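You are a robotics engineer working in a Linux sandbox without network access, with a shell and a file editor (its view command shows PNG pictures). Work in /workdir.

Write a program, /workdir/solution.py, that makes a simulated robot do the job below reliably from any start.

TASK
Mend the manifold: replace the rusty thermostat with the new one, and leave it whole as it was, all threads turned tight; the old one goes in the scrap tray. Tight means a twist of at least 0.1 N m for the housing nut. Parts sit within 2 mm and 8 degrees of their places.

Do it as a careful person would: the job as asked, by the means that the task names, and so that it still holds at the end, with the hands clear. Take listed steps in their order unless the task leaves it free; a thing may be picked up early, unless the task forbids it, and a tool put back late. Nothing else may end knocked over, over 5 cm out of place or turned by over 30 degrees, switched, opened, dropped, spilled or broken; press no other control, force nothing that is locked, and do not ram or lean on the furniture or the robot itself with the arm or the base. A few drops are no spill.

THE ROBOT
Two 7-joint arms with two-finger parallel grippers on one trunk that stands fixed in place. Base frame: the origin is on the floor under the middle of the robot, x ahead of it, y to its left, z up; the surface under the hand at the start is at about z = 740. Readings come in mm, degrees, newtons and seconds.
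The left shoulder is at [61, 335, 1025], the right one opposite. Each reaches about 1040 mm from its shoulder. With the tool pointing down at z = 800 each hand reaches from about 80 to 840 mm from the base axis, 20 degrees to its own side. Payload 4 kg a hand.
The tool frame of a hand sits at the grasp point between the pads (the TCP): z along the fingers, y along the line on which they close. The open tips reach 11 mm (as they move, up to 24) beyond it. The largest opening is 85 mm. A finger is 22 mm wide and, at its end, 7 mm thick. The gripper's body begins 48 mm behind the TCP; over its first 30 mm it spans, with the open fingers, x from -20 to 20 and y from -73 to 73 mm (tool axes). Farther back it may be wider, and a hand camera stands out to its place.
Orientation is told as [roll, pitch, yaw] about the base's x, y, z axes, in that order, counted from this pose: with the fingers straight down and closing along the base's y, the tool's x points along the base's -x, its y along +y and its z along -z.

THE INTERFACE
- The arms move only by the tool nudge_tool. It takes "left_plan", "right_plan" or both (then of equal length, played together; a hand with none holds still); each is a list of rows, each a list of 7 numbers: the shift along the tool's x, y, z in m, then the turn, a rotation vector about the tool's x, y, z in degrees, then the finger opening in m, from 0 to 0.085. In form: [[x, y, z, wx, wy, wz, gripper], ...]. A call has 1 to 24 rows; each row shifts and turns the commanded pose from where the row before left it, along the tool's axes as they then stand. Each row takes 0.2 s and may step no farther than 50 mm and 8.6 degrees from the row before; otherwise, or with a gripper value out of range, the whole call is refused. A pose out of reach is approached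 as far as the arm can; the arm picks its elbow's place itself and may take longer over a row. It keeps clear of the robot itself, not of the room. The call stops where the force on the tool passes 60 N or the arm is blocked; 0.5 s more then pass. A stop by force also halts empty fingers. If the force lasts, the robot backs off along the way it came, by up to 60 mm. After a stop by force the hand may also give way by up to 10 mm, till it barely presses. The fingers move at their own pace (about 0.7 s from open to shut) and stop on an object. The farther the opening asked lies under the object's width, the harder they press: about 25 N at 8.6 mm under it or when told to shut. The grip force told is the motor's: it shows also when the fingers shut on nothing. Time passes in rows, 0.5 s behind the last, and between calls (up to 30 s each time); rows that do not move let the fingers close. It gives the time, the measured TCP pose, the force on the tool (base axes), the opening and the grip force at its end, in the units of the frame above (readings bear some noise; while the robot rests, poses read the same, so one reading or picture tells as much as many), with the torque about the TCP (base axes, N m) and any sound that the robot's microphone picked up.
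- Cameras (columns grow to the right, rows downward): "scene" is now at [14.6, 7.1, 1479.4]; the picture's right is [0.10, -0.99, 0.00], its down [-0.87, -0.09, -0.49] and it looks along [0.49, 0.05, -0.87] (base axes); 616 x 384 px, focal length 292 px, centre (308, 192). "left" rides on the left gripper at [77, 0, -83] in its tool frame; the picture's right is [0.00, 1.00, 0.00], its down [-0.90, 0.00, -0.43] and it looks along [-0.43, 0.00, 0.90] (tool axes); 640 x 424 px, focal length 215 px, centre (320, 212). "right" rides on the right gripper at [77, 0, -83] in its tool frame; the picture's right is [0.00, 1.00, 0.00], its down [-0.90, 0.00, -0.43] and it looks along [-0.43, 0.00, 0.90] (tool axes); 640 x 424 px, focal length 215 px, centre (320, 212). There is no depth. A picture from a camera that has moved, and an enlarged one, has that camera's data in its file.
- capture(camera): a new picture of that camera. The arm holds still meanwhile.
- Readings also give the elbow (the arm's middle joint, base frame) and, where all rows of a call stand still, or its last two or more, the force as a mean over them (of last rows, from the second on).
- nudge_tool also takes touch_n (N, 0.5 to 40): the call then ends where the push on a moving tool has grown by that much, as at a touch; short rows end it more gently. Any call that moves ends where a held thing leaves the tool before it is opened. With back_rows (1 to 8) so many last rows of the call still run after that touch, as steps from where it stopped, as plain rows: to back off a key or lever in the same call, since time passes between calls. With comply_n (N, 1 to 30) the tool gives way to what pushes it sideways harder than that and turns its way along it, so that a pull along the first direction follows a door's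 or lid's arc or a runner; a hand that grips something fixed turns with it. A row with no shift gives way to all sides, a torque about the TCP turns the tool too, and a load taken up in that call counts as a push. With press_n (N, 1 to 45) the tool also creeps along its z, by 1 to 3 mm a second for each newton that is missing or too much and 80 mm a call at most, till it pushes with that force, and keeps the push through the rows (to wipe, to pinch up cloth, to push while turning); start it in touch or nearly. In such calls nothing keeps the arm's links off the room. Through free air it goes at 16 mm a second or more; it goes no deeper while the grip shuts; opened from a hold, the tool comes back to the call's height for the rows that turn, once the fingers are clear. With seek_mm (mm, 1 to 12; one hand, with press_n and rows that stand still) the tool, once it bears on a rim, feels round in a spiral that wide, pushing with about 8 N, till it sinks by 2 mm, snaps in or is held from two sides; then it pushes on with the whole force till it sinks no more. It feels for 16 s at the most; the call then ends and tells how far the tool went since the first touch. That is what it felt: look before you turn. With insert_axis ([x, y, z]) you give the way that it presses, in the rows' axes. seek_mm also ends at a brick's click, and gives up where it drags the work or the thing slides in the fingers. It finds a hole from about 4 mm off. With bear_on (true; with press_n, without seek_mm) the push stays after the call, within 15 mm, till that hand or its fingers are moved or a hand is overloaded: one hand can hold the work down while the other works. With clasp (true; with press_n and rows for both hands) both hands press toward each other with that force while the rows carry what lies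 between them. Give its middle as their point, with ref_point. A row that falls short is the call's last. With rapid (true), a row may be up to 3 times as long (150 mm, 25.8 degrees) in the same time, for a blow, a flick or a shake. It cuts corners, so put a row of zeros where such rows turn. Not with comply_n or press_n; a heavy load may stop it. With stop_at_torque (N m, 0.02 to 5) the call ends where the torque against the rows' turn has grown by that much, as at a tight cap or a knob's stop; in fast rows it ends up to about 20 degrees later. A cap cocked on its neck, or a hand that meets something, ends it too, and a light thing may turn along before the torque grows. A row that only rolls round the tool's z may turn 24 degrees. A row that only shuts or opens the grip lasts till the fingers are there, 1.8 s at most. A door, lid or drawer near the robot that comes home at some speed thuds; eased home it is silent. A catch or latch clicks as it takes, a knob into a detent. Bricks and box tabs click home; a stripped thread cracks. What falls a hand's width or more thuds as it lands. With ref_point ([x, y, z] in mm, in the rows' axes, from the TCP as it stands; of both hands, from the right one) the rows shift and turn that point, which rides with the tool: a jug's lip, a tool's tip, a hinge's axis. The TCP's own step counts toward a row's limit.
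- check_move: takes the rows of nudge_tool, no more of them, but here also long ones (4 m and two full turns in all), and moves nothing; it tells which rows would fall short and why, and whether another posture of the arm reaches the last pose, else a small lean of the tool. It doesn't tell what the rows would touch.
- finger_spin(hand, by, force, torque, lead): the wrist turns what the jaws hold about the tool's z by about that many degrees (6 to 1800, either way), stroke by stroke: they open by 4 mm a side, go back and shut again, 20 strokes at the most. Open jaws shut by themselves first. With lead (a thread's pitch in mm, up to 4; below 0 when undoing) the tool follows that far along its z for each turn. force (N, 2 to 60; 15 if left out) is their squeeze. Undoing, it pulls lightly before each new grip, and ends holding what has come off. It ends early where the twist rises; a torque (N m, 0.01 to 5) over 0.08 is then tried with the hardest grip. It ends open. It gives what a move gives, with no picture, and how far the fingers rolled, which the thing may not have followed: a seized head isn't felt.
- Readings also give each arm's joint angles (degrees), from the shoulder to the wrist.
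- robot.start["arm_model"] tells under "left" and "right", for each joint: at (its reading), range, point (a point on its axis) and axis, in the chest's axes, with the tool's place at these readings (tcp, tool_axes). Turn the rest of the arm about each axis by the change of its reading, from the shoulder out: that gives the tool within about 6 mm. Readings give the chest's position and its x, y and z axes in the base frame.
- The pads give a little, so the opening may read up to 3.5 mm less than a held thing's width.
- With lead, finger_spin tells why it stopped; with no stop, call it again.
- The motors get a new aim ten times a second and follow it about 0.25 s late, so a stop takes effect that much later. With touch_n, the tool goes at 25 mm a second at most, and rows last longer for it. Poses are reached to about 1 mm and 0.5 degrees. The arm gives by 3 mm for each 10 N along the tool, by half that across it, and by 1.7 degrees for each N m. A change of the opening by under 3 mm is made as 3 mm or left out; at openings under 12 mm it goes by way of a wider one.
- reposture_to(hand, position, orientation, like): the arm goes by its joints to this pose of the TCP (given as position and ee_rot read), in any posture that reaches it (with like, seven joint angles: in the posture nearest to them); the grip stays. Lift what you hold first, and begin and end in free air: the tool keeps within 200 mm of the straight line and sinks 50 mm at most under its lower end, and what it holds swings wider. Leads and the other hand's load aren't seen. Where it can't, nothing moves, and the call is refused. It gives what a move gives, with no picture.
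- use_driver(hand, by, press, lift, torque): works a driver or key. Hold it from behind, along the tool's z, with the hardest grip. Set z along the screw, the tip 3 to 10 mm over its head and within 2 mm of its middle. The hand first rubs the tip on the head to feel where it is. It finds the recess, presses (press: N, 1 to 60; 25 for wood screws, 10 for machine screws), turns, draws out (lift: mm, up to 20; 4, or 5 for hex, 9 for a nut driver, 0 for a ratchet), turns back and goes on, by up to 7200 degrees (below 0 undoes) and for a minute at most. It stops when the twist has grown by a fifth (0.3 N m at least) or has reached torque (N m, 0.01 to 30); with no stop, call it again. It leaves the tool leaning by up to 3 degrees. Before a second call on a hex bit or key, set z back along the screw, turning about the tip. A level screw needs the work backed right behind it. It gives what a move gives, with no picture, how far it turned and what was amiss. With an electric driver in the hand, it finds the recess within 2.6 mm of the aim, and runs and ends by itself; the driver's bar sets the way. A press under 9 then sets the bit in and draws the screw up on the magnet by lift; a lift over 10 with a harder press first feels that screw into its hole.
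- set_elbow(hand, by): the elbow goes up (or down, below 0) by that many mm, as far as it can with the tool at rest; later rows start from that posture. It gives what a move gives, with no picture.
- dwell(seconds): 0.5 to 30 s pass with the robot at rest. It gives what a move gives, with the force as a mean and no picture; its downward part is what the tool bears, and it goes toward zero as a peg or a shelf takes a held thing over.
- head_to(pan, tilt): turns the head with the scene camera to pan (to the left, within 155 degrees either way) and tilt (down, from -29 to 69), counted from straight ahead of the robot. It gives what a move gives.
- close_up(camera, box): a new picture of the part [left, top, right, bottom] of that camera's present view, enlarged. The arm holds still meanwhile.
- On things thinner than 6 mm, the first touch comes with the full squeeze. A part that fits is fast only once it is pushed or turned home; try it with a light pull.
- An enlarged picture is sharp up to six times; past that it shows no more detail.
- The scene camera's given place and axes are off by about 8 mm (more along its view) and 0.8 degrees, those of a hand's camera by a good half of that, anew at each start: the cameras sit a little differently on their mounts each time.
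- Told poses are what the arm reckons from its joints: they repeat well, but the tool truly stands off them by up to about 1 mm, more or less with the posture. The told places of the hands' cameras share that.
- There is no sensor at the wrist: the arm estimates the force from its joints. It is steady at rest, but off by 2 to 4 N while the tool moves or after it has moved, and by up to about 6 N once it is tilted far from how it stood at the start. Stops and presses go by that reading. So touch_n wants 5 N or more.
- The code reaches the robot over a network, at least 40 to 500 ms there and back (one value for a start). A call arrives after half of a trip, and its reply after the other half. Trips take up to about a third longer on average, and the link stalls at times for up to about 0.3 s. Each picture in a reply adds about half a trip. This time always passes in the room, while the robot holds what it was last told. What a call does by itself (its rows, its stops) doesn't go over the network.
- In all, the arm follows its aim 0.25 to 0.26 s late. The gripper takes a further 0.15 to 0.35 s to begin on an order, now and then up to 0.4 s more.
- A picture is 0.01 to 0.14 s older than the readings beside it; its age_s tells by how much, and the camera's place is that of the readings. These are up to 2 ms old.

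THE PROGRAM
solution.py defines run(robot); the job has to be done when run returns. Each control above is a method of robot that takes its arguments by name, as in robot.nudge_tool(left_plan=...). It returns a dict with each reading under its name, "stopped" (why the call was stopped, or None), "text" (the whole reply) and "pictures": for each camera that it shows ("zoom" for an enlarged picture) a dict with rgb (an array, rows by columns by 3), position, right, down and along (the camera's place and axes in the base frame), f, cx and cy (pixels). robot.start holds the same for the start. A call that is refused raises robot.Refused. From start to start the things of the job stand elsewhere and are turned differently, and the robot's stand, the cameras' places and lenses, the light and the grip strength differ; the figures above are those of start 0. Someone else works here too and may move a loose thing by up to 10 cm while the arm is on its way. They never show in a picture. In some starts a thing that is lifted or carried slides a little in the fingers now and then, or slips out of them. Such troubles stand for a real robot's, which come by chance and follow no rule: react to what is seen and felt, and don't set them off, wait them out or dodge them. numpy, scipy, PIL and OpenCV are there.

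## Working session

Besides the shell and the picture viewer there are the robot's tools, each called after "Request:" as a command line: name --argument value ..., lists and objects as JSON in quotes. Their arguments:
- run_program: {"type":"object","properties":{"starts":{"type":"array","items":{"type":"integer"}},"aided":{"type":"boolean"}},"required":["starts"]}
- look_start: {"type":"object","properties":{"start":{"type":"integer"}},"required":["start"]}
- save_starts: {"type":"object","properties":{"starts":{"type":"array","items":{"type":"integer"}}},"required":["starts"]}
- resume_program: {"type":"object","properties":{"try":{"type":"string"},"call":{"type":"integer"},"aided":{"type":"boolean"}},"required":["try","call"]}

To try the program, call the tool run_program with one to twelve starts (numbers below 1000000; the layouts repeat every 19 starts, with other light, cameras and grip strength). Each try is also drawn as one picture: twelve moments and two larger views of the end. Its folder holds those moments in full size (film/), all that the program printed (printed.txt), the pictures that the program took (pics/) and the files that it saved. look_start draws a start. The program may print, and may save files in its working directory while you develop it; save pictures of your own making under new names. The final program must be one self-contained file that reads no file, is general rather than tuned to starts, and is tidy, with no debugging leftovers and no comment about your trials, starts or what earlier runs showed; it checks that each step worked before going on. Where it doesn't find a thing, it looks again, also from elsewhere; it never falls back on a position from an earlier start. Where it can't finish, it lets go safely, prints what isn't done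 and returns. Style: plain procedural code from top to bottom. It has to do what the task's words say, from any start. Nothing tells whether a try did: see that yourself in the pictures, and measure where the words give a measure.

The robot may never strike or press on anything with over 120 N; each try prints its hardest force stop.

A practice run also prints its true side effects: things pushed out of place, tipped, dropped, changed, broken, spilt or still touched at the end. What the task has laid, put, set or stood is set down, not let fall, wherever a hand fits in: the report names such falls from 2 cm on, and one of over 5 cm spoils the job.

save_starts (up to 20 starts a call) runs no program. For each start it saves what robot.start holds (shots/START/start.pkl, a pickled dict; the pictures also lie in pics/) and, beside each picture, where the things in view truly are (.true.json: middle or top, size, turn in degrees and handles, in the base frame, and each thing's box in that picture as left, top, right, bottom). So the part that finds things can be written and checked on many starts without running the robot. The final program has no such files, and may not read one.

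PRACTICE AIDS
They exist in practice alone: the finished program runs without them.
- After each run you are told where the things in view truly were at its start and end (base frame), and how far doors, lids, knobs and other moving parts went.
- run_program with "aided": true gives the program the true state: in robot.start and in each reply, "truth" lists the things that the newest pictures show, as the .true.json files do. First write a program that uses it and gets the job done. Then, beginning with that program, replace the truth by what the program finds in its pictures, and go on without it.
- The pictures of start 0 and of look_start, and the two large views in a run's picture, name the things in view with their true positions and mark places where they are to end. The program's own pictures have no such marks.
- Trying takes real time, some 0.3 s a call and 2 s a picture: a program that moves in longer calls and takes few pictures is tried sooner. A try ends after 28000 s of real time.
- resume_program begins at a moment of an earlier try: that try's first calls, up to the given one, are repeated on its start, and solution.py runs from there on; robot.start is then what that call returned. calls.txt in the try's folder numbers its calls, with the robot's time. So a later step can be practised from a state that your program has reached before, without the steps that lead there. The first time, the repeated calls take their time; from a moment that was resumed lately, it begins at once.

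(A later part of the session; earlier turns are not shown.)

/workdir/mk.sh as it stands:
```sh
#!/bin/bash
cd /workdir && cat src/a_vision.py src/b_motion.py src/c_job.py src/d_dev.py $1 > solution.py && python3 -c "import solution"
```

```bash
cd /workdir && ./mk.sh && wc -l src/*.py solution.py && cat src/a_vision.py
```

```text
   367 src/a_vision.py
   217 src/b_motion.py
   596 src/c_job.py
    25 src/d_dev.py
  1205 solution.py
  2410 total
"""Replace the rusty thermostat of the water manifold with the new one.

Lengths are in mm and angles in degrees. A pose is a pair (place, rotation matrix) in the base frame.
"""
import math

import cv2
import numpy as np
from scipy.optimize import least_squares
from scipy.spatial.transform import Rotation

UP = np.array([0.0, 0.0, 1.0])
TABLE = 740.0
RANDOM = np.random.default_rng(0)


# ---------------------------------------------------------------- geometry

def unit(v):
    v = np.asarray(v, float)
    return v / (np.linalg.norm(v, axis=-1, keepdims=True) + 1e-12)


def turn(vector):
    """Rotation matrix (or matrices) of rotation vectors."""
    return Rotation.from_rotvec(np.array(vector, float), degrees=True).as_matrix()


def turn_vector(rotation):
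    return Rotation.from_matrix(rotation).as_rotvec(degrees=True)


def spin(angle):
    return turn(np.multiply.outer(angle, UP))


def bearing(v):
    return math.degrees(math.atan2(v[1], v[0]))


def wrap(angle, period=360.0):
    return (angle + period / 2) % period - period / 2


def tilt_of(axis):
    return math.degrees(math.acos(np.clip(axis[2], -1, 1)))


def leaning(axis):
    """The smallest rotation that takes the vertical onto this axis."""
    return turn(unit(np.cross(UP, axis) + [1e-9, 0, 0]) * tilt_of(axis))


def heading(rotation):
    """The way in which a lying part's top points; for one on its head, a way in which it can tip."""
    return bearing(rotation[:, 2 if tilt_of(rotation[:, 2]) < 165 else 1])


def apart(a, b):
    return math.hypot(a[0] - b[0], a[1] - b[1])


def at_height(place, z):
    return np.array([place[0], place[1], z])


def compose(a, b):
    return a[0] + a[1] @ b[0], a[1] @ b[1]


def inverse(pose):
    return -pose[0] @ pose[1], pose[1].T


def upright(rotation):
    return leaning(rotation[:, 2]).T @ rotation


def twins(rotation, symmetry):
    """The rotations in which a part that repeats after so many degrees looks the same."""
    return rotation @ spin(np.arange(0.0, 360, symmetry))


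def twin_nearest(pose, rotation, symmetry):
    return pose[0], max(twins(pose[1], symmetry), key=lambda twin: twin[:, 0] @ rotation[:, 0])


# ---------------------------------------------------------------- the parts

def ring(radius, z, x=0.0):
    """Points and tangents of a circular edge."""
    a = np.linspace(0, 2 * np.pi, int(16 + 1.6 * radius), endpoint=False)
    return np.c_[x + radius * np.cos(a), radius * np.sin(a), z + 0 * a, -np.sin(a), np.cos(a), 0 * a]


def outline(corners):
    """Points and tangents of straight edges."""
    rows = []
    for a, b in zip(np.array(corners[:-1], float), np.array(corners[1:], float)):
        n = math.ceil(np.linalg.norm(b - a) / 2)
        rows += [[*(a + (b - a) * (i + 0.5) / n), *unit(b - a)] for i in range(n)]
    return np.array(rows)


def shape(round_edges, other_edges, discs):
    """Edges round the part's z axis, its other edges, and the discs (radius, z, x) that hide what lies behind them."""
    return {"round": np.vstack(round_edges), "edges": np.vstack(round_edges + other_edges), "discs": np.array(discs, float)}


STUDS = (-47.0, 47.0)
BRIDGE = [(-20.5, 7.6), (-14.8, 20.3), (-12, 23.2), (-8, 24.7), (8, 24.7), (12, 23.2), (14.8, 20.3), (20.5, 7.6)]
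HEXAGON = [(7.5 * math.cos(k * math.pi / 3), 7.5 * math.sin(k * math.pi / 3)) for k in range(7)]

THERMOSTAT_SHAPE = shape(
    [ring(27, 0), ring(27, 2.5), ring(17, 2.5), ring(15, 6), ring(13, -21), ring(13, -23), ring(7, -23), ring(6, -28)],
    [outline([(x, y, z) for x, z in BRIDGE]) for y in (-1, 1)],
    [(27, 0, 0), (27, 2.5, 0), (15, 6, 0), (12, -7, 0), (12, -14, 0), (13, -21, 0), (13, -23, 0), (7, -27, 0)])
HOUSING_SHAPE = shape(
    [ring(13, 66), ring(16.5, 66), ring(16.4, 34), ring(28.5, 22), ring(35, 0)],
    [ring(12.5, 10, x) for x in STUDS] + [ring(5.6, 10, x) for x in STUDS],
    [(16.5, 66, 0), (17.5, 63.5, 0), (16.4, 52, 0), (16.4, 42, 0), (16.4, 34, 0), (28.5, 22, 0), (28.5, 15, 0),
     (35, 10, 0), (35, 3, 0)] + [(r, 10, x * share) for x in STUDS for r, share in ((12.5, 1), (20, 0.6))])
SEAT_SHAPE = shape(
    [ring(36, 0), ring(28.6, 0)],
    [ring(12.5, 0, x) for x in STUDS] + [ring(3, 19.2, x) for x in STUDS],
    [(4, z, x) for x in STUDS for z in (6, 12, 18)])
STUD_SHAPE = shape(
    [ring(3, 19.2), ring(5.6, 10), ring(12.5, 10)],
    [ring(4, 18.2)],
    [(4, z, 0) for z in (11, 14, 16, 18.2)])
NUT_SHAPE = shape(
    [ring(4.3, 11), ring(8.5, 0), ring(8.5, 1.3)],
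    [outline([(x, y, 11) for x, y in HEXAGON])] + [outline([(x, y, 3.5), (x, y, 11)]) for x, y in HEXAGON[:6]],
    [(6.9, 11, 0), (6.9, 7, 0), (6.9, 3.5, 0), (8.5, 1.3, 0), (8.5, 0, 0)])


# ---------------------------------------------------------------- pictures

def view_of(picture, error=np.zeros(6)):
    """A picture with its camera's pose, corrected by the error of its mount (shift and turn in its own axes)."""
    u, _, vt = np.linalg.svd(np.stack([picture["right"], picture["down"], picture["along"]], 1))
    axes = u @ vt
    return {"rgb": np.asarray(picture["rgb"], np.uint8), "f": picture["f"],
            "centre": np.array([picture["cx"], picture["cy"]]) - 0.5,
            "at": picture["position"] + axes @ error[:3], "axes": axes @ turn(error[3:])}


def project(view, points):
    d = (points - view["at"]) @ view["axes"]
    return d[..., :2] / np.maximum(d[..., 2:], 1.0) * view["f"] + view["centre"]


# ---------------------------------------------------------------- finding things by their colour

CELL = 3.0
GRID = np.stack(np.meshgrid(np.arange(150, 810, CELL), np.arange(-630, 630, CELL), indexing="ij"), -1)


def colours(view, z):
    """Redness, blueness and lightness of the grid's cells at height z, against the table's wood, and which are in sight."""
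    points = np.dstack([GRID, np.full(GRID.shape[:2], z)])
    pixels = project(view, points).astype("f4")
    rows, columns = view["rgb"].shape[:2]
    seen = ((pixels > 1) & (pixels < [columns - 2, rows - 2])).all(2) & ((points - view["at"]) @ view["axes"][:, 2] > 1)
    seen &= pixels[..., 1] < view.get("fingers", rows)
    r, g, b = np.log(cv2.remap(view["rgb"], pixels, None, cv2.INTER_LINEAR) + 8.0).transpose(2, 0, 1)
    tones = np.stack([r - g, b - g, g])
    warm = seen & (r - b > 0.15) & (r - g < 0.45)
    tones -= np.median(tones[:, warm], axis=1)[:, None, None] if warm.any() else 0
    bleached_wood = (r > math.log(256)) & (g - b > 0.05) & (g - b < 0.45)
    return tones * ~bleached_wood, seen


def is_wood(red, blue, light):
    return (np.abs(red) < 0.12) & (np.abs(blue) < 0.16) & (light > -0.65)


def is_dark_green(red, blue, light):
    return (red < -0.06) & (blue > 0.05) & (light < -0.3)


def is_red(red, blue, light):
    return (red > 0.45) & (blue > -0.05)


def is_steel(red, blue, light):
    return ((blue > 0.13) | (light < -0.5)) & (red < 0.1) & (blue > -0.05)


def is_white(red, blue, light):
    return (blue > 0.13) & (light > -0.2)


def is_brass(red, blue, light):
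    return (blue < -0.22) & (red < 0.25)


def is_brown(red, blue, light):
    return (red > 0.12) & (red < 0.5) & (light < -0.4)


def looks_rusty(view, place):
    """Whether a close view shows rust round this place."""
    u, v = project(view, place).astype(int)
    n = int(12 * view["f"] / np.linalg.norm(view["at"] - place))
    patch = np.log(view["rgb"][max(v - n, 0):max(v + n, 0), max(u - n, 0):max(u + n, 0)] + 8.0)
    return patch.size > 0 and np.median(patch[..., 0] - patch[..., 1]) > 0.22


def share_of(views, colour, z):
    """For each cell, the share of the views that show it in this colour."""
    hits = count = 0
    for view in views:
        tones, seen = colours(view, z)
        hits, count = hits + (colour(*tones) & seen), count + seen
    return (hits / np.maximum(count, 1)).astype("f4")


def mean_within(image, radius):
    n = int(radius / CELL)
    disc = (np.hypot(*np.ogrid[-n:n + 1, -n:n + 1]) <= radius / CELL).astype("f4")
    return cv2.filter2D(image, -1, disc / disc.sum(), borderType=cv2.BORDER_CONSTANT)


def distance_to(mask):
    return cv2.distanceTransform(np.pad(~mask, 1).astype("u1"), cv2.DIST_L2, 5)[1:-1, 1:-1] * CELL


def read_off(image, places):
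    """The values of an image of the grid at these places (rows by columns by x, y)."""
    cells = ((places - GRID[0, 0]) / CELL).astype("f4")
    return cv2.remap(image.astype("f4"), cells[..., 1], cells[..., 0], cv2.INTER_NEAREST)


def patches(views, colour, z, radius, most=4, grounds=(is_wood,)):
    """Middles of the patches of this colour and about this radius that lie on such ground, the likeliest first."""
    share = share_of(views, colour, z)
    inside = mean_within(share, radius)
    ground = sum(share_of(views, each, z) for each in grounds)
    inner, outer = radius + 20, radius + 55
    around = (mean_within(ground, outer) * outer ** 2 - mean_within(ground, inner) * inner ** 2) / (outer ** 2 - inner ** 2)
    score = inside * around ** 3
    found = []
    while len(found) < most and score.max() > 0.005:
        middle = GRID.reshape(-1, 2)[score.argmax()]
        score[np.linalg.norm(GRID - middle, axis=2) < 2 * radius + 10] = 0
        for _ in range(3):
            weight = (share * (np.linalg.norm(GRID - middle, axis=2) < 1.6 * radius))[..., None]
            middle = (GRID * weight).sum((0, 1)) / weight.sum()
        found.append(at_height(middle, z))
    return found


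# ---------------------------------------------------------------- finding poses by edges

BINS = 12
EVERY_WAY = np.array([[math.sqrt(1 - z * z) * math.cos(2.4 * k), math.sqrt(1 - z * z) * math.sin(2.4 * k), z]
                      for k, z in enumerate(np.linspace(1, -1, 220))])


def edge_distances(view):
    """For each direction, every pixel's distance to the nearest edge that runs that way."""
    if "edges" not in view:
        image = cv2.GaussianBlur(np.sqrt(view["rgb"].astype("f4") + 6), (0, 0), 1.3)
        gx, gy = cv2.Sobel(image, cv2.CV_32F, 1, 0), cv2.Sobel(image, cv2.CV_32F, 0, 1)
        gain = 100 / max(0.12, float(np.median(np.hypot(gx, gy).max(2))))
        edge = cv2.Canny(*[(g * gain).clip(-2e4, 2e4).astype("i2") for g in (gx, gy)], 220, 400, L2gradient=True) > 0
        across = np.arctan2(2 * (gx * gy).sum(2), (gx * gx - gy * gy).sum(2)) / 2
        way = (across / np.pi + 0.5) * BINS
        maps = np.stack([cv2.distanceTransform((~edge | (np.abs(wrap(way - k, BINS)) > 1.3)).astype("u1"), cv2.DIST_L2, 5)
                         for k in range(BINS)]).clip(0, 1e3)
        maps[:, [0, -1]] = maps[:, :, [0, -1]] = 1e3
        view["edges"] = maps
    return view["edges"]


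def seen_edges(model, eye):
    """The model's edge points that are not hidden from an eye at this place in its frame."""
    edges, discs = model["edges"], model["discs"]
    way = eye - edges[:, :3]
    share = (discs[:, 1] - edges[:, 2:3]) / (way[:, 2:] + 1e-9)
    x, y = edges[:, :1] + share * way[:, :1] - discs[:, 2], edges[:, 1:2] + share * way[:, 1:2]
    return edges[~((share > 1e-4) & (share < 1) & (np.hypot(x, y) < discs[:, 0])).any(1)]


def match(model, views, places, rotations, blur):
    """How well the model's edges lie on the pictures' edges (0 to 1), for each of many similar poses."""
    total = 0
    for view in views:
        maps = edge_distances(view)
        edges = seen_edges(model, (view["at"] - places.mean(0)) @ rotations[0]).astype("f4")
        to_camera = (rotations.transpose(0, 2, 1) @ view["axes"]).astype("f4")
        point = edges[:, :3] @ to_camera + ((places - view["at"]) @ view["axes"]).astype("f4")[:, None]
        along = edges[:, 3:] @ to_camera
        depth = np.maximum(point[..., 2], 1)
        x, y = point[..., 0] / depth, point[..., 1] / depth
        way = np.arctan2(along[..., 1] - y * along[..., 2], along[..., 0] - x * along[..., 2])
        k = np.rint(way * (BINS / np.pi)).astype(int) % BINS
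        u = np.rint(x * view["f"] + view["centre"][0]).astype(int).clip(0, maps.shape[2] - 1)
        v = np.rint(y * view["f"] + view["centre"][1]).astype(int).clip(0, maps.shape[1] - 1)
        off = maps[k, v, u] / np.maximum(blur * view["f"] / depth, 1.2)
        total = total + (1 / (1 + off * off)).mean(1)
    return total / len(views)


def refine(model, views, pose, shift, twist, line=np.zeros(3), rounds=14):
    """Shrinking random search round a pose, with this spread along and about the model's axes and along a line.

    Gives (score, pose).
    """
    place, rotation = pose
    spread = np.r_[np.ones(3) * shift, np.ones(3) * twist, 1]
    for size in np.geomspace(1, 0.06 / spread[:3].max(), rounds):
        step = RANDOM.normal(size=(160, 7)) * spread * size * (RANDOM.random((160, 7)) < 0.6)
        step[0] = 0
        shifts = step[:, :3] @ rotation.T + step[:, 6:] * line
        score = match(model, views, place + shifts, rotation @ turn(step[:, 3:6]), max(0.25, 0.6 * spread[:3].max() * size))
        best = np.argsort(-score)[:4]
        place, rotation = place + shifts[best].mean(0), rotation @ turn(step[best, 3:6].mean(0))
    return float(match(model, views, place[None], rotation[None], 0.3)[0]), (place, rotation)


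def search(model, views, middles, reach, axes=(UP,), lean=0.0):
    """The best pose within a level reach of a row of middles, with the model's z axis within about lean of one of these axes."""
    step = 0.6 + np.hypot(*model["round"][:, :2].T).max() / 8
    steps = np.arange(-int(reach / step), int(reach / step) + 1) * step
    places = (np.stack(np.meshgrid(steps, steps, 0), -1) + middles).reshape(-1, 3)
    line = (middles[-1] - middles[0]) / len(middles)
    body = dict(model, edges=model["round"][::2])
    seeds = []
    for axis in axes:
        score = match(body, views, places, leaning(axis)[None], 0.7 * step)
        seeds += [(score[i], (places[i], leaning(axis))) for i in np.argsort(-score)[:max(2, 24 // len(axes))]]
    shift = np.array([1, 1, len(middles) > 1]) * step / 2
    seeds = [refine(body, views, pose, shift, [lean, lean, 0], line, 8) for _, pose in sorted(seeds, key=lambda s: -s[0])[:40]]
    fits = []
    for _, (place, rotation) in sorted(seeds, key=lambda s: -s[0])[:8]:
        rolls = rotation @ spin(np.arange(0, 180, 3.0))
        score = [match(model, views, place[None], roll[None], 0.3 * step)[0] for roll in rolls]
        fits.append(refine(model, views, (place, rolls[np.argmax(score)]), shift / 2, [lean / 3, lean / 3, 2], line / 2))
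    return max(fits, key=lambda f: f[0])


def along_sight(view, place, heights):
    """The points at these heights on the line of sight to a place."""
    sight = place - view["at"]
    return place + np.outer(heights - place[2], sight / sight[2])


def mount_error(pictures, error, pose):
    """The camera's error and the upright housing's pose that agree best with pictures of it from several sides."""
    for _ in range(2):
        marks = []
        for picture in pictures:
            view = view_of(picture, error)
            _, (place, rotation) = max((refine(HOUSING_SHAPE, [view], pose, shift, 1.0) for shift in (0.5, 2, 4, 6)), key=lambda f: f[0])
            points = seen_edges(HOUSING_SHAPE, (view["at"] - place) @ rotation)[::4, :3]
            marks.append((picture, points, project(view, place + points @ rotation.T)))

        def misfit(x):
            place, rotation = at_height(x[6:8], pose[0][2]), spin(x[8])
            return np.concatenate([(project(view_of(picture, x[:6]), place + points @ rotation.T) - pixels).ravel()
                                   for picture, points, pixels in marks] + [x[:3] / 4, x[3:6] * 2])

        x = least_squares(misfit, np.r_[error, pose[0][:2], bearing(pose[1][:, 0])], loss="soft_l1").x
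        error, pose = x[:6], (at_height(x[6:8], pose[0][2]), spin(x[8]))
    return error, pose
```

```bash
cd /workdir && cat src/b_motion.py src/d_dev.py
```

```text
# ---------------------------------------------------------------- moving the arms

FINGERS_DOWN = np.diag([-1.0, 1.0, -1.0])
SIDE = {"left": 1, "right": -1}
CLEAR = TABLE + 185  # a hand and its load pass over everything on the table at this height
ELBOW_UP = [-18, 0, 0, 100, 0, 80, 0]
STATE = {}


class Trouble(Exception):
    """A step has not worked."""


def call(control, **arguments):
    try:
        reply = getattr(STATE["robot"], control)(**arguments)
    except STATE["robot"].Refused as refusal:
        raise Trouble(f"{control} was refused ({refusal})")
    STATE["reading"].update(reply)
    return reply


def tool_pose(hand):
    angles = STATE["reading"][hand + "_ee_rot"]
    rotation = Rotation.from_euler("xyz", angles, degrees=True).as_matrix() @ FINGERS_DOWN
    return np.array(STATE["reading"][hand + "_position"], float), rotation


def width(hand):
    return STATE["reading"][hand + "_width"]


def downward(place, yaw):
    return np.array(place, float), spin(yaw) @ FINGERS_DOWN


def yaw_of(tool):
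    return bearing(tool[1][:, 1]) - 90


def raised(pose, by):
    return pose[0] + UP * by, pose[1]


def rows_between(start, end, opening, step):
    """Rows of a straight move, rounded as the robot rounds them, and the pose that they lead to."""
    (place, rotation), twist = start, turn_vector(start[1].T @ end[1])
    length = np.linalg.norm(end[0] - place)
    count = max(1, math.ceil(np.linalg.norm(twist) / 22))
    only_roll = math.hypot(*twist[:2]) < 0.15 and length < 1.2 * count
    if not only_roll:
        count = max(1, math.ceil(np.linalg.norm(twist) / 8), math.ceil(length / step))
    rows = []
    for share in np.arange(1, count + 1) / count:
        shift = np.round((start[0] + (end[0] - start[0]) * share - place) @ rotation, 1)
        swing = np.round(turn_vector(rotation.T @ start[1] @ turn(twist * share)), 1) * (UP if only_roll else 1)
        rows.append([*(shift / 1000).tolist(), *swing.tolist(), opening / 1000])
        place, rotation = place + rotation @ shift, rotation @ turn(swing)
    return rows, (place, rotation)


def move(hand, *stops, step=40.0, touch=None):
    """Go through the stops, each a pose or an opening of the jaws. Tells whether a touch ended the move."""
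    start = aim = STATE["aim"][hand]
    rows = []
    for stop in stops:
        if np.isscalar(stop):
            STATE["jaws"][hand] = stop
            rows.append([0, 0, 0, 0, 0, 0, stop / 1000])
        else:
            more, aim = rows_between(aim, stop, STATE["jaws"][hand], step)
            rows += more
    for first in range(0, len(rows), 24):
        reply = call("nudge_tool", **{hand + "_plan": rows[first:first + 24]}, **({"touch_n": touch} if touch else {}))
        short = any("out of reach" in key for key in reply)
        if reply["stopped"] or short:
            break
    touched = "changed by as much as was asked" in (reply["stopped"] or "")
    if touched:
        way = unit(aim[0] - start[0])
        aim = start[0] + way * ((tool_pose(hand)[0] - start[0]) @ way), aim[1]
    elif reply["stopped"] or short:
        aim = tool_pose(hand)
    STATE["aim"][hand] = aim
    if reply.get("heard") or short or (reply["stopped"] and not touched): log(hand, "NOTE", reply.get("heard"), reply["stopped"], [v for k, v in reply.items() if "out of reach" in k])  #DEV
    load = STATE["load"][hand]
    if load and width(hand) < load["width"] - 4:
        STATE["dropped"].add(load["part"]["name"])
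        forget_load(hand)
        raise Trouble(f"the {load['part']['name']} slipped out of the fingers")
    if short or (reply["stopped"] and not touched):
        raise Trouble(f"the {hand} arm did not get there ({reply['stopped'] or 'out of reach'})")
    return touched


def load_pose(hand):
    return compose(tool_pose(hand), STATE["load"][hand]["pose"])


def forget_load(hand):
    """Note where the hand's load has left it."""
    load = STATE["load"][hand]
    if load:
        part, place = load["part"], middle_of(load["part"], load_pose(hand))
        STATE["near"][part["name"]] = place if place[2] < TABLE + 110 else at_height(place, TABLE + part["size"])
    STATE["load"][hand] = None


def shoulder(hand):
    return np.array(STATE["robot"].start["arm_model"][hand]["point"][1])[:2]


def wrist_for(hand, tool):
    """The last joint's likely angle at this pose, and the turn about the vertical that keeps it farthest from its ends."""
    now = STATE["aim"][hand]
    swing = wrap(bearing(tool[0][:2] - shoulder(hand)) - bearing(now[0][:2] - shoulder(hand)))
    unturned = STATE["reading"][hand + "_joint angles"][6] + SIDE[hand] * swing
    angle = wrap(unturned - SIDE[hand] * (yaw_of(tool) - yaw_of(now)))
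    return angle, SIDE[hand] * (unturned - angle)


def by_ease(hand, tools):
    """The order in which these tool poses suit the wrist."""
    return np.argsort([max(abs(angle), 70) + 0.1 * abs(by) for angle, by in (wrist_for(hand, tool) for tool in tools)])


def easy_yaw(hand, place):
    """The yaw that puts the wrist in the middle of its range over this place."""
    return SIDE[hand] * wrist_for(hand, downward(place, 0))[0]


def fly(hand, tool, opening=None):
    """Up, over and down to a pose in free air."""
    now = STATE["aim"][hand]
    by = wrist_for(hand, tool)[1]
    if apart(now[0], tool[0]) < 10 and abs(by) < 20:
        stops = [tool]
    else:
        up, over = (at_height(place, max(place[2], CLEAR)) for place in (now[0], tool[0]))
        stops = [(up, now[1])] if up[2] > now[0][2] else []
        stops += [downward(up + (over - up) * share, yaw_of(now) + by * share) for share in (0.5, 1)] + [tool]
    move(hand, *stops, *([] if opening in (None, STATE["jaws"][hand]) else [opening]))
    place, rotation = tool_pose(hand)
    if np.linalg.norm(place - tool[0]) > 1.2: log(hand, "drift", place - tool[0], turn_vector(rotation @ tool[1].T))  #DEV
    if np.linalg.norm(place - tool[0]) > 2 or np.linalg.norm(turn_vector(rotation.T @ tool[1])) > 1:
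        log(hand, "resync", place - tool[0], turn_vector(rotation @ tool[1].T))  #DEV
        STATE["aim"][hand] = place, rotation


def go_home(hand):
    """Take the hand out of the way, to its own side, and the elbow up."""
    place = np.array([380.0, 440 * SIDE[hand], TABLE + 330])
    fly(hand, downward(place, easy_yaw(hand, place)))
    if abs(STATE["reading"][hand + "_joint angles"][2]) > 40:
        yaw = wrap(bearing(place[:2] - shoulder(hand)) + 180)
        call("reposture_to", hand=hand, position=place.tolist(), orientation=[0, 0, yaw], like=ELBOW_UP)
        STATE["aim"][hand] = tool_pose(hand)
        log(hand, "repostured", tool_pose(hand)[0], STATE["reading"]["stopped"])  #DEV


# ---------------------------------------------------------------- looking with the hands

def wide_view(hand):
    return hand_view(hand, call("capture", camera=hand)["pictures"][hand])


def hand_view(hand, picture):
    view = view_of(picture, STATE["error"][hand])
    return dict(view, fingers=view["centre"][1] + 0.08 * view["f"])


def close_up(hand, place, radius):
    """An enlarged picture round a place, taken once the arm has settled."""
    call("dwell", seconds=0.5)
    (tool, rotation), lens = tool_pose(hand), STATE["lens"][hand]
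    view = dict(lens, at=tool + rotation @ lens["at"], axes=rotation @ lens["axes"])
    size = np.array(lens["rgb"].shape[1::-1])
    half = size * min(0.5, radius * view["f"] / max((place - view["at"]) @ view["axes"][:, 2], 1) / size[1])
    middle = np.clip(project(view, place), half, size - half)
    box = [round(float(x)) for x in (*(middle - half), *(middle + half))]
    return call("close_up", camera=hand, box=box)["pictures"]["zoom"]


def look(hand, place, radius):
    return view_of(close_up(hand, place, radius), STATE["error"][hand])


def hover(hand, place, yaw=None, height=CLEAR, back=0.0):
    """Bring the hand over a place, as near as it reaches; with back, the camera rather than the fingers."""
    yaw = easy_yaw(hand, place) if yaw is None else yaw
    tool, rotation = downward(at_height(place, height), yaw)
    arm = (tool - rotation[:, 0] * back)[:2] - shoulder(hand)
    farthest = 690 - 0.6 * max(height - CLEAR, 0)
    fly(hand, (at_height(shoulder(hand) + unit(arm) * np.clip(np.linalg.norm(arm), 270, farthest), height), rotation))


def off_leaflet():
    """For each cell of the grid, the distance to the upright leaflet, which no hand may come near."""
    return distance_to(mean_within(share_of(STATE["table"], is_white, TABLE), 20) > 0.8)


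def likely_places(hand, colour, z, radius, near, confirm=None):
    """Places to look for a thing: where it should be, then patches of its colour seen from there and from elsewhere."""
    if near is not None:
        yield near
    room = off_leaflet()
    grounds = (is_wood, is_dark_green, is_red) if confirm else (is_wood,)
    for lookout in ([] if near is None else [near]) + [(x, y * SIDE[hand]) for y in (150, 380, -80) for x in (360, 500)]:
        yaw = easy_yaw(hand, lookout)
        for by in (0, -75, 75):
            hover(hand, lookout, yaw + by, TABLE + 320)
            places = [confirm(place) if confirm else place for place in patches([wide_view(hand)], colour, z, radius, 4, grounds)]
            log(hand, "lookout", lookout, by, places)  #DEV
            yield from (place for place in places
                        if place is not None and apart(place, shoulder(hand)) < 720 and read_off(room, place[None, None, :2]) > 20)


np.set_printoptions(precision=2, suppress=True, linewidth=250)
LOG = open("log.txt", "w")
def log(hand, *what, fit=None, part=None):
    r = STATE["reading"]; extra = ""
    if fit:
        p, R = fit[1]
        extra = "score %.2f at %s tilt %.1f yaw %.1f" % (fit[0], p, tilt_of(R[:, 2]), bearing(R[:, 0]))
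        kind = part and ("nut" if "nut" in part["name"] else part["name"])
        name = part and {"nut": "housing nut", "housing": "thermostat housing", "new thermostat": "thermostat"}.get(kind, kind)
        ts = [t for t in r.get("truth", []) if t["name"] == name and "centre" in t]
        if ts:
            c = p + R[:, 2] * {"nut": 5.5, "housing": 33}.get(kind, -4)
            t = min(ts, key=lambda t: np.linalg.norm(t["centre"] - c))
            extra += " | off %s tilt %s dyaw %.0f" % (c - t["centre"], t["tilt"], wrap(bearing(R[:, 0]) - t["yaw"] - (30 if kind == "nut" else 0), part["symmetry"]))
    print("%6.1f %s" % (r["clock"], hand[0]), *[np.round(w, 2) if isinstance(w, (float, np.floating)) else w for w in what], extra, "| w", r[hand + "_width"], "g", r[hand + "_grip_force"], "J", [round(j) for j in r[hand + "_joint angles"]], flush=True, file=LOG)


def rejoin(robot, errors):
    robot.start["pictures"] = {c: robot.capture(camera=c)["pictures"][c] for c in ("scene", "left", "right")}
    robot.start.update({k: v for k, v in robot.dwell(seconds=0.5).items() if k != "pictures"})
    begin(robot)
    for hand, e in errors.items():
        STATE["error"][hand] = np.array(e)
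```

```bash
cd /workdir && sed -n 1,320p src/c_job.py
```

```text
# ---------------------------------------------------------------- finding the things

SEAT_Z = TABLE + 72
PITCH = 1.25
LYING = 59  # the tilt of a thermostat on its side

# size: radius of its patch of colour; frame: radius of a close-up; fit: least score of a true fit; middle and grip:
# heights of its middle and of the TCP over its origin; across: the tool's yaw on it; widths: what the jaws may read on it.
# flank tells how it is taken when it lies: at z along its axis, with the tips so far over the ground and beyond the
# TCP; and how far it is turned in one go, for which share of that the hand leans as it takes it.
NUT = {"shape": NUT_SHAPE, "colour": is_brass, "size": 8, "frame": 22, "fit": 0.62, "middle": 5.5, "grip": 28.0,
       "across": 0, "symmetry": 60, "opening": 24, "widths": (11.5, 15.3),
       "flank": {"z": 14, "over": 2.5, "beyond": 24.2, "turn": 60, "share": 0, "opening": 26, "widths": (11.5, 18)}}
NUTS = {STUDS[0]: dict(NUT, name="first nut", stud=STUDS[0]), STUDS[1]: dict(NUT, name="second nut", stud=STUDS[1])}
HOUSING = {"name": "housing", "shape": HOUSING_SHAPE, "colour": is_steel, "size": 35, "frame": 62, "fit": 0.45, "middle": 30, "grip": 61.0,
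           "across": 90, "symmetry": 180, "opening": 55, "widths": (30, 36),
           "flank": {"z": 52, "over": 6, "beyond": 23.5, "turn": 60, "share": 0, "opening": 50, "widths": (30, 37)}}
NEW = {"name": "new thermostat", "shape": THERMOSTAT_SHAPE, "colour": is_steel, "size": 22, "frame": 40, "fit": 0.45, "middle": 0, "grip": 32.5,
       "across": 0, "symmetry": 180, "opening": 28, "widths": (9, 14),
       "flank": {"z": 1.2, "over": 10, "beyond": 20.3, "turn": 80, "share": 0.35, "opening": 68, "widths": (50, 56)}}
RUSTY = dict(NEW, name="rusty thermostat", colour=is_brown)
PARTS = [*NUTS.values(), HOUSING, NEW, RUSTY]


def middle_of(part, pose):
    return pose[0] + pose[1][:, 2] * part["middle"]


def resting_height(part, rotation):
    return -(part["shape"]["round"][:, :3] @ rotation[2]).min()


def steady(part, views, fit):
    """A fit that is nearly upright is made again as an upright one."""
    if tilt_of(fit[1][1][:, 2]) > 3:
        return fit
    return refine(part["shape"], views, (fit[1][0], upright(fit[1][1])), 0.5, [0, 0, 1])


def stud_at(x):
    return STATE["seat"][0] + STATE["seat"][1][:, 0] * x


def recognise(hand, part, place):
    """The part's pose if it lies on the line of sight to this place, else None."""
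    view = look(hand, place, part["frame"] + 20)
    middles = along_sight(view, place, np.linspace(TABLE + 5, SEAT_Z + 45, 12))
    reach = 8 + part["size"] / 2
    fit = search(part["shape"], [view], middles - UP * part["middle"], reach, lean=2)
    if fit[0] < part["fit"] + 0.2:
        fit = max(fit, search(part["shape"], [view], middles, reach + part["middle"] / 2, EVERY_WAY, 5), key=lambda f: f[0])
    score, pose = steady(part, [view], fit)
    log(hand, "locate", part["name"], place, fit=(score, pose), part=part)  #DEV
    other_thermostat = part["shape"] is THERMOSTAT_SHAPE and looks_rusty(view, pose[0]) != (part is RUSTY)
    other_nut = "stud" in part and apart(pose[0], stud_at(-part["stud"])) < 8 and pose[0][2] > SEAT_Z
    return pose if score > part["fit"] and not other_thermostat and not other_nut else None


def locate(hand, part):
    """A loose part's pose, however it lies."""
    def confirm(place):
        pose = recognise(hand, part, place)
        return pose and middle_of(part, pose)

    for place in likely_places(hand, part["colour"], TABLE + part["size"], part["size"], STATE["near"].get(part["name"]), confirm):
        yaw = easy_yaw(hand, place)
        for by in (0, 70):
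            hover(hand, place, yaw + by)
            pose = recognise(hand, part, place)
            if pose:
                STATE["near"][part["name"]] = middle_of(part, pose)
                return pose
    raise Trouble(f"the {part['name']} is nowhere to be seen")


def find_seat(hand):
    """The pose of the thermostat's seat on the manifold, with or without the housing on it."""
    for place in likely_places(hand, is_dark_green, TABLE + 25, 70, STATE["seat"][0]):
        place = at_height(place, SEAT_Z)
        hover(hand, place, back=60)
        views = [look(hand, place + UP * 15, 85)]
        for reach in (5, 45):
            score, pose = max((search(model, views, [place], reach) for model in (SEAT_SHAPE, HOUSING_SHAPE)), key=lambda f: f[0])
            log(hand, "seat", fit=(score, pose))  #DEV
            if score > 0.5:
                STATE["seat"] = twin_nearest(pose, STATE["seat"][1], 180)
                return STATE["seat"]
    raise Trouble("the manifold is nowhere to be seen")


def find_tray(hand):
    for place in likely_places(hand, is_red, TABLE + 10, 55, STATE["near"].get("tray")):
        hover(hand, place, height=CLEAR + 80, back=60)
        for tray in patches([wide_view(hand)], is_red, TABLE + 10, 55, 1):
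            log(hand, "tray", tray)  #DEV
            if apart(tray, place) < 30:
                STATE["near"]["tray"] = tray
                return tray
    raise Trouble("the scrap tray is nowhere to be seen")


def free_spot(hand, near, room, sideways=0.0, but=None):
    """A bare place on the table close to near, with this much room round it and that far to both sides of the arm."""
    wood = share_of(STATE["table"], is_wood, TABLE)
    things = [(STATE["near"][part["name"]], 1.6 * part["size"] + 10) for part in PARTS if part is not but and part["name"] in STATE["near"]]
    clearances = [np.linalg.norm(GRID - place[:2], axis=2) - radius for place, radius in things + STATE["taken"] + [(STATE["seat"][0], 95)]]
    clearance = np.min(clearances + [distance_to(mean_within(wood, 5) < 0.45), off_leaflet() - 60], 0)
    arm = GRID - shoulder(hand)
    least = np.min([read_off(clearance, GRID + way * unit(arm)[..., ::-1] * [-1, 1]) for way in (-sideways, 0, sideways)], 0)
    off_edge = distance_to(mean_within(wood, 80) < 0.1) - 55
    strain = np.abs(np.linalg.norm(arm, axis=2) - 450) - 140
    cost = np.linalg.norm(GRID - near[:2], axis=2) - 2 * np.minimum(least, room + 25) - 2 * np.minimum(off_edge, 120)
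    cost += 30 * (np.maximum(room - least, 0) + np.maximum(strain, 0))
    log(hand, "spot", GRID.reshape(-1, 2)[cost.argmin()], least.ravel()[cost.argmin()], room, off_edge.ravel()[cost.argmin()])  #DEV
    return at_height(GRID.reshape(-1, 2)[cost.argmin()], TABLE)


# ---------------------------------------------------------------- picking and placing

def hold(hand, part, pose):
    STATE["load"][hand] = {"part": part, "pose": compose(inverse(tool_pose(hand)), pose), "width": width(hand)}


def let_go(hand, opening, back=35):
    forget_load(hand)
    place, rotation = STATE["aim"][hand]
    move(hand, opening, (place - rotation[:, 2] * back, rotation), step=12)


def grasp(hand, part, pose, tools_for, opening, widths):
    """Take a part with the easiest of the tool poses that tools_for gives for its pose, after a last look from close by."""
    choices = by_ease(hand, tools_for(pose))[:3]
    choice = choices[STATE["misses"] % len(choices)]
    place, rotation = tools_for(pose)[choice]
    fly(hand, (place - rotation[:, 2] * 45, rotation), opening)
    views = [look(hand, middle_of(part, pose), part["frame"])]
    fits = [refine(part["shape"], views, pose, shift, 2, 2 * unit(pose[0] - views[0]["at"])) for shift in (0.7, 1.5, 3)]
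    score, pose = steady(part, views, max(fits, key=lambda f: f[0]))
    log(hand, "last look", fit=(score, pose), part=part)  #DEV
    if score < part["fit"]:
        raise Trouble(f"the {part['name']} is no longer where it was")
    place, rotation = tools_for(pose)[choice]
    move(hand, (place - rotation[:, 2] * 30, rotation))
    blocked = move(hand, (place, rotation), step=5, touch=10)
    if not blocked:
        move(hand, 0)
    log(hand, "grasp", blocked, tool_pose(hand)[0] - place)  #DEV
    if blocked or not widths[0] < width(hand) < widths[1]:
        STATE["misses"] += 1
        let_go(hand, opening, 45)
        raise Trouble(f"the jaws missed the {part['name']}")
    STATE["misses"] = 0
    hold(hand, part, pose)
    move(hand, raised(STATE["aim"][hand], 36), step=6)


def grasp_top(hand, part, pose):
    def tools_for(pose):
        place = pose[0] + pose[1][:, 2] * part["grip"]
        return [(place, twin @ spin(part["across"]) @ FINGERS_DOWN) for twin in twins(pose[1], part["symmetry"])]

    grasp(hand, part, pose, tools_for, part["opening"], part["widths"])


def grasp_flank(hand, part, pose, lean=None):
    """Take a lying part across its level diameter: straight down, or leaning toward its top with the camera on that side."""
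    flank = part["flank"]

    def tools_for(pose):
        tips = at_height(pose[0] + pose[1][:, 2] * flank["z"], pose[0][2] - resting_height(part, pose[1]) + flank["over"])
        rotations = [spin(heading(pose[1])) @ turn([0, lean or 0, 0]) @ spin(by) @ FINGERS_DOWN for by in ((180, 0) if lean is None else (180,))]
        return [(tips - rotation[:, 2] * flank["beyond"], rotation) for rotation in rotations]

    grasp(hand, part, pose, tools_for, flank["opening"], flank["widths"])


def check_load(hand):
    """See how the part sits in the fingers now. Gives the view."""
    load = STATE["load"][hand]
    part, expected = load["part"], load_pose(hand)
    view = look(hand, middle_of(part, expected) - UP * 10, part["frame"] + 5)
    fits = [refine(part["shape"], [view], raised(expected, -sunk), 1.5, 2.5) for sunk in (0, 0, 3, 6, 9)]
    score, (place, rotation) = steady(part, [view], max(fits, key=lambda f: f[0]))
    # One picture tells little of the distance, so a small change along the line of sight is not believed.
    sight = unit(place - view["at"])
    farther = (place - expected[0]) @ sight
    place = place - sight * (farther if abs(farther) < 1.5 else 0)
    log(hand, "load", (place - expected[0]) @ tool_pose(hand)[1], farther, turn_vector(rotation @ expected[1].T) @ tool_pose(hand)[1], fit=(score, (place, rotation)), part=part)  #DEV
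    if score > 0.35:
        load["pose"] = compose(inverse(tool_pose(hand)), (place, rotation))
    return view


def tool_for(hand, pose):
    """The tool pose that puts the hand's load into this pose."""
    return compose(pose, inverse(STATE["load"][hand]["pose"]))


def bring_over(hand, place, rotations, height):
    """Carry the load over a place, in the easiest of these rotations. Gives its goal and a view of it."""
    goal = place, rotations[by_ease(hand, [tool_for(hand, (place, rotation)) for rotation in rotations])[0]]
    fly(hand, raised(tool_for(hand, goal), height))
    return goal, check_load(hand)


def lower(hand, goal, entry=0.0):
    """Lower the load to its goal till it touches, straight over the last stretch (entry). Tells how far over it it is."""
    tool = tool_for(hand, goal)
    move(hand, raised(tool, entry + 13))
    if not move(hand, raised(tool, entry + 3), step=3, touch=6):
        lag = (STATE["aim"][hand][0] - tool_pose(hand)[0]) * [1, 1, 0]
        move(hand, raised((tool[0] + lag, tool[1]), entry + 1.5))
        move(hand, raised(STATE["aim"][hand], -entry - 8), step=1.5, touch=6)
    log(hand, "lowered", tool_pose(hand)[0] - tool[0])  #DEV
    return tool_pose(hand)[0][2] - tool[0][2]


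def lift_off(hand, why):
    move(hand, raised(STATE["aim"][hand], 25), step=6)
    raise Trouble(why)


def set_down(hand, spot, rotations, opening):
    """Put the load on the table or in the tray and let go."""
    part = STATE["load"][hand]["part"]
    goal, _ = bring_over(hand, spot + UP * resting_height(part, rotations[0]), rotations, 22)
    if lower(hand, goal) > 4:
        STATE["taken"].append((spot, 30))
        lift_off(hand, f"something is in the way of the {part['name']}")
    let_go(hand, opening)


def park(hand):
    """Stand the load on a free spot near the manifold; a nut on its own side, so that it never passes over the opening."""
    part = STATE["load"][hand]["part"]
    spot = free_spot(hand, stud_at(2.5 * part.get("stud", 0)), 25 + 1.25 * part["size"], but=part)
    set_down(hand, spot, [upright(load_pose(hand)[1])], part["opening"])


def turn_up(hand, part, pose):
    """One step toward standing a lying part up, on a free spot where the hand can lean across its arm, away from the manifold.

    Where the hand has to lean to take the part, too, it first only lays it ready there.
    """
    flank, tilt, way = part["flank"], tilt_of(pose[1][:, 2]), heading(pose[1])
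    spot = free_spot(hand, pose[0], 55, 90, part)
    arm = bearing(spot[:2] - shoulder(hand))
    across = arm + math.copysign(90, wrap(bearing(STATE["seat"][0] - spot) - arm))
    by = min(tilt, flank["turn"])
    if flank["share"] and (apart(pose[0], spot) > 60 or abs(wrap(way - across)) > 30):
        by = tilt - LYING if tilt < 100 else 0
        grasp_flank(hand, part, pose)
    else:
        grasp_flank(hand, part, pose, flank["share"] * by)
    set_down(hand, spot, [spin(across) @ turn([0, -by, 0]) @ spin(-way) @ pose[1]], flank["opening"])


def fetch(hand, part, pose):
    """Take a loose part by its top, after standing it up if need be."""
    for _ in range(6):
        if tilt_of(pose[1][:, 2]) < 25:
            return grasp_top(hand, part, twin_nearest(pose, STATE["seat"][1], part["symmetry"]))
        turn_up(hand, part, pose)
        pose = locate(hand, part)
    raise Trouble(f"the {part['name']} will not stand up")


# ---------------------------------------------------------------- the nuts

LUG = 10.0  # a tight nut's height over the seat
THREAD = 7.5  # how far it rises before it comes off


def rise_of(nut):
    return nut[0][2] - SEAT_Z - LUG


def nut_on_stud(hand, seat, x):
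    """The pose of the nut on this stud, or None."""
    place, views = stud_at(x) + UP * (LUG + 6), []
    yaw = easy_yaw(hand, place)
    outward = bearing(place - seat[0]) + 180
    for by in sorted((-90, -45, 0, 45, 90), key=lambda by: abs(wrap(outward + by - yaw)))[:2]:
        hover(hand, place, outward + by)
        views.append(look(hand, place, 28))
    score, pose = search(NUT_SHAPE, views, place + np.outer(np.linspace(-8, 8, 11), UP), 2)
    log(hand, "nut on stud", fit=(score, pose), part=NUTS[x])  #DEV
    return pose if score > 0.55 else None


def stroke_middle(hand, seat, place):
    """The yaw round which the jaws can turn a nut by 30 degrees either way without meeting the housing."""
    yaws = bearing(seat[1][:, 0]) + np.array([0, 180])
    return yaws[by_ease(hand, [downward(place, yaw) for yaw in yaws])[0]]


def grip_nut(hand, nut, middle, way):
    """Shut the jaws on the flats of a nut on its stud, with room for a stroke this way (1 undoes). Gives their place and yaw."""
    yaw = middle + way * (wrap(way * (bearing(nut[1][:, 0]) - middle) + 6, 60) - 6)
    tool = downward(nut[0] + UP * (NUT["grip"] - min(rise_of(nut), 0)), yaw)
    fly(hand, raised(tool, 58), 20)
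    if move(hand, tool, step=5, touch=10):
        raise Trouble("the jaws met something over the nut")
    move(hand, 0)
    check_nut_grip(hand)
    return tool[0], yaw


def check_nut_grip(hand):
    if not NUT["widths"][0] < width(hand) < NUT["widths"][1]:
        raise Trouble("the jaws lost the nut's flats")


def yields(hand, yaw):
    """Pull lightly on the nut while turning it to this yaw. Tells whether it is free of its stud."""
    before = tool_pose(hand)[0][2]
    move(hand, downward(STATE["aim"][hand][0] + UP * 3.6, yaw))
    log(hand, "pull", tool_pose(hand)[0][2] - before)  #DEV
```

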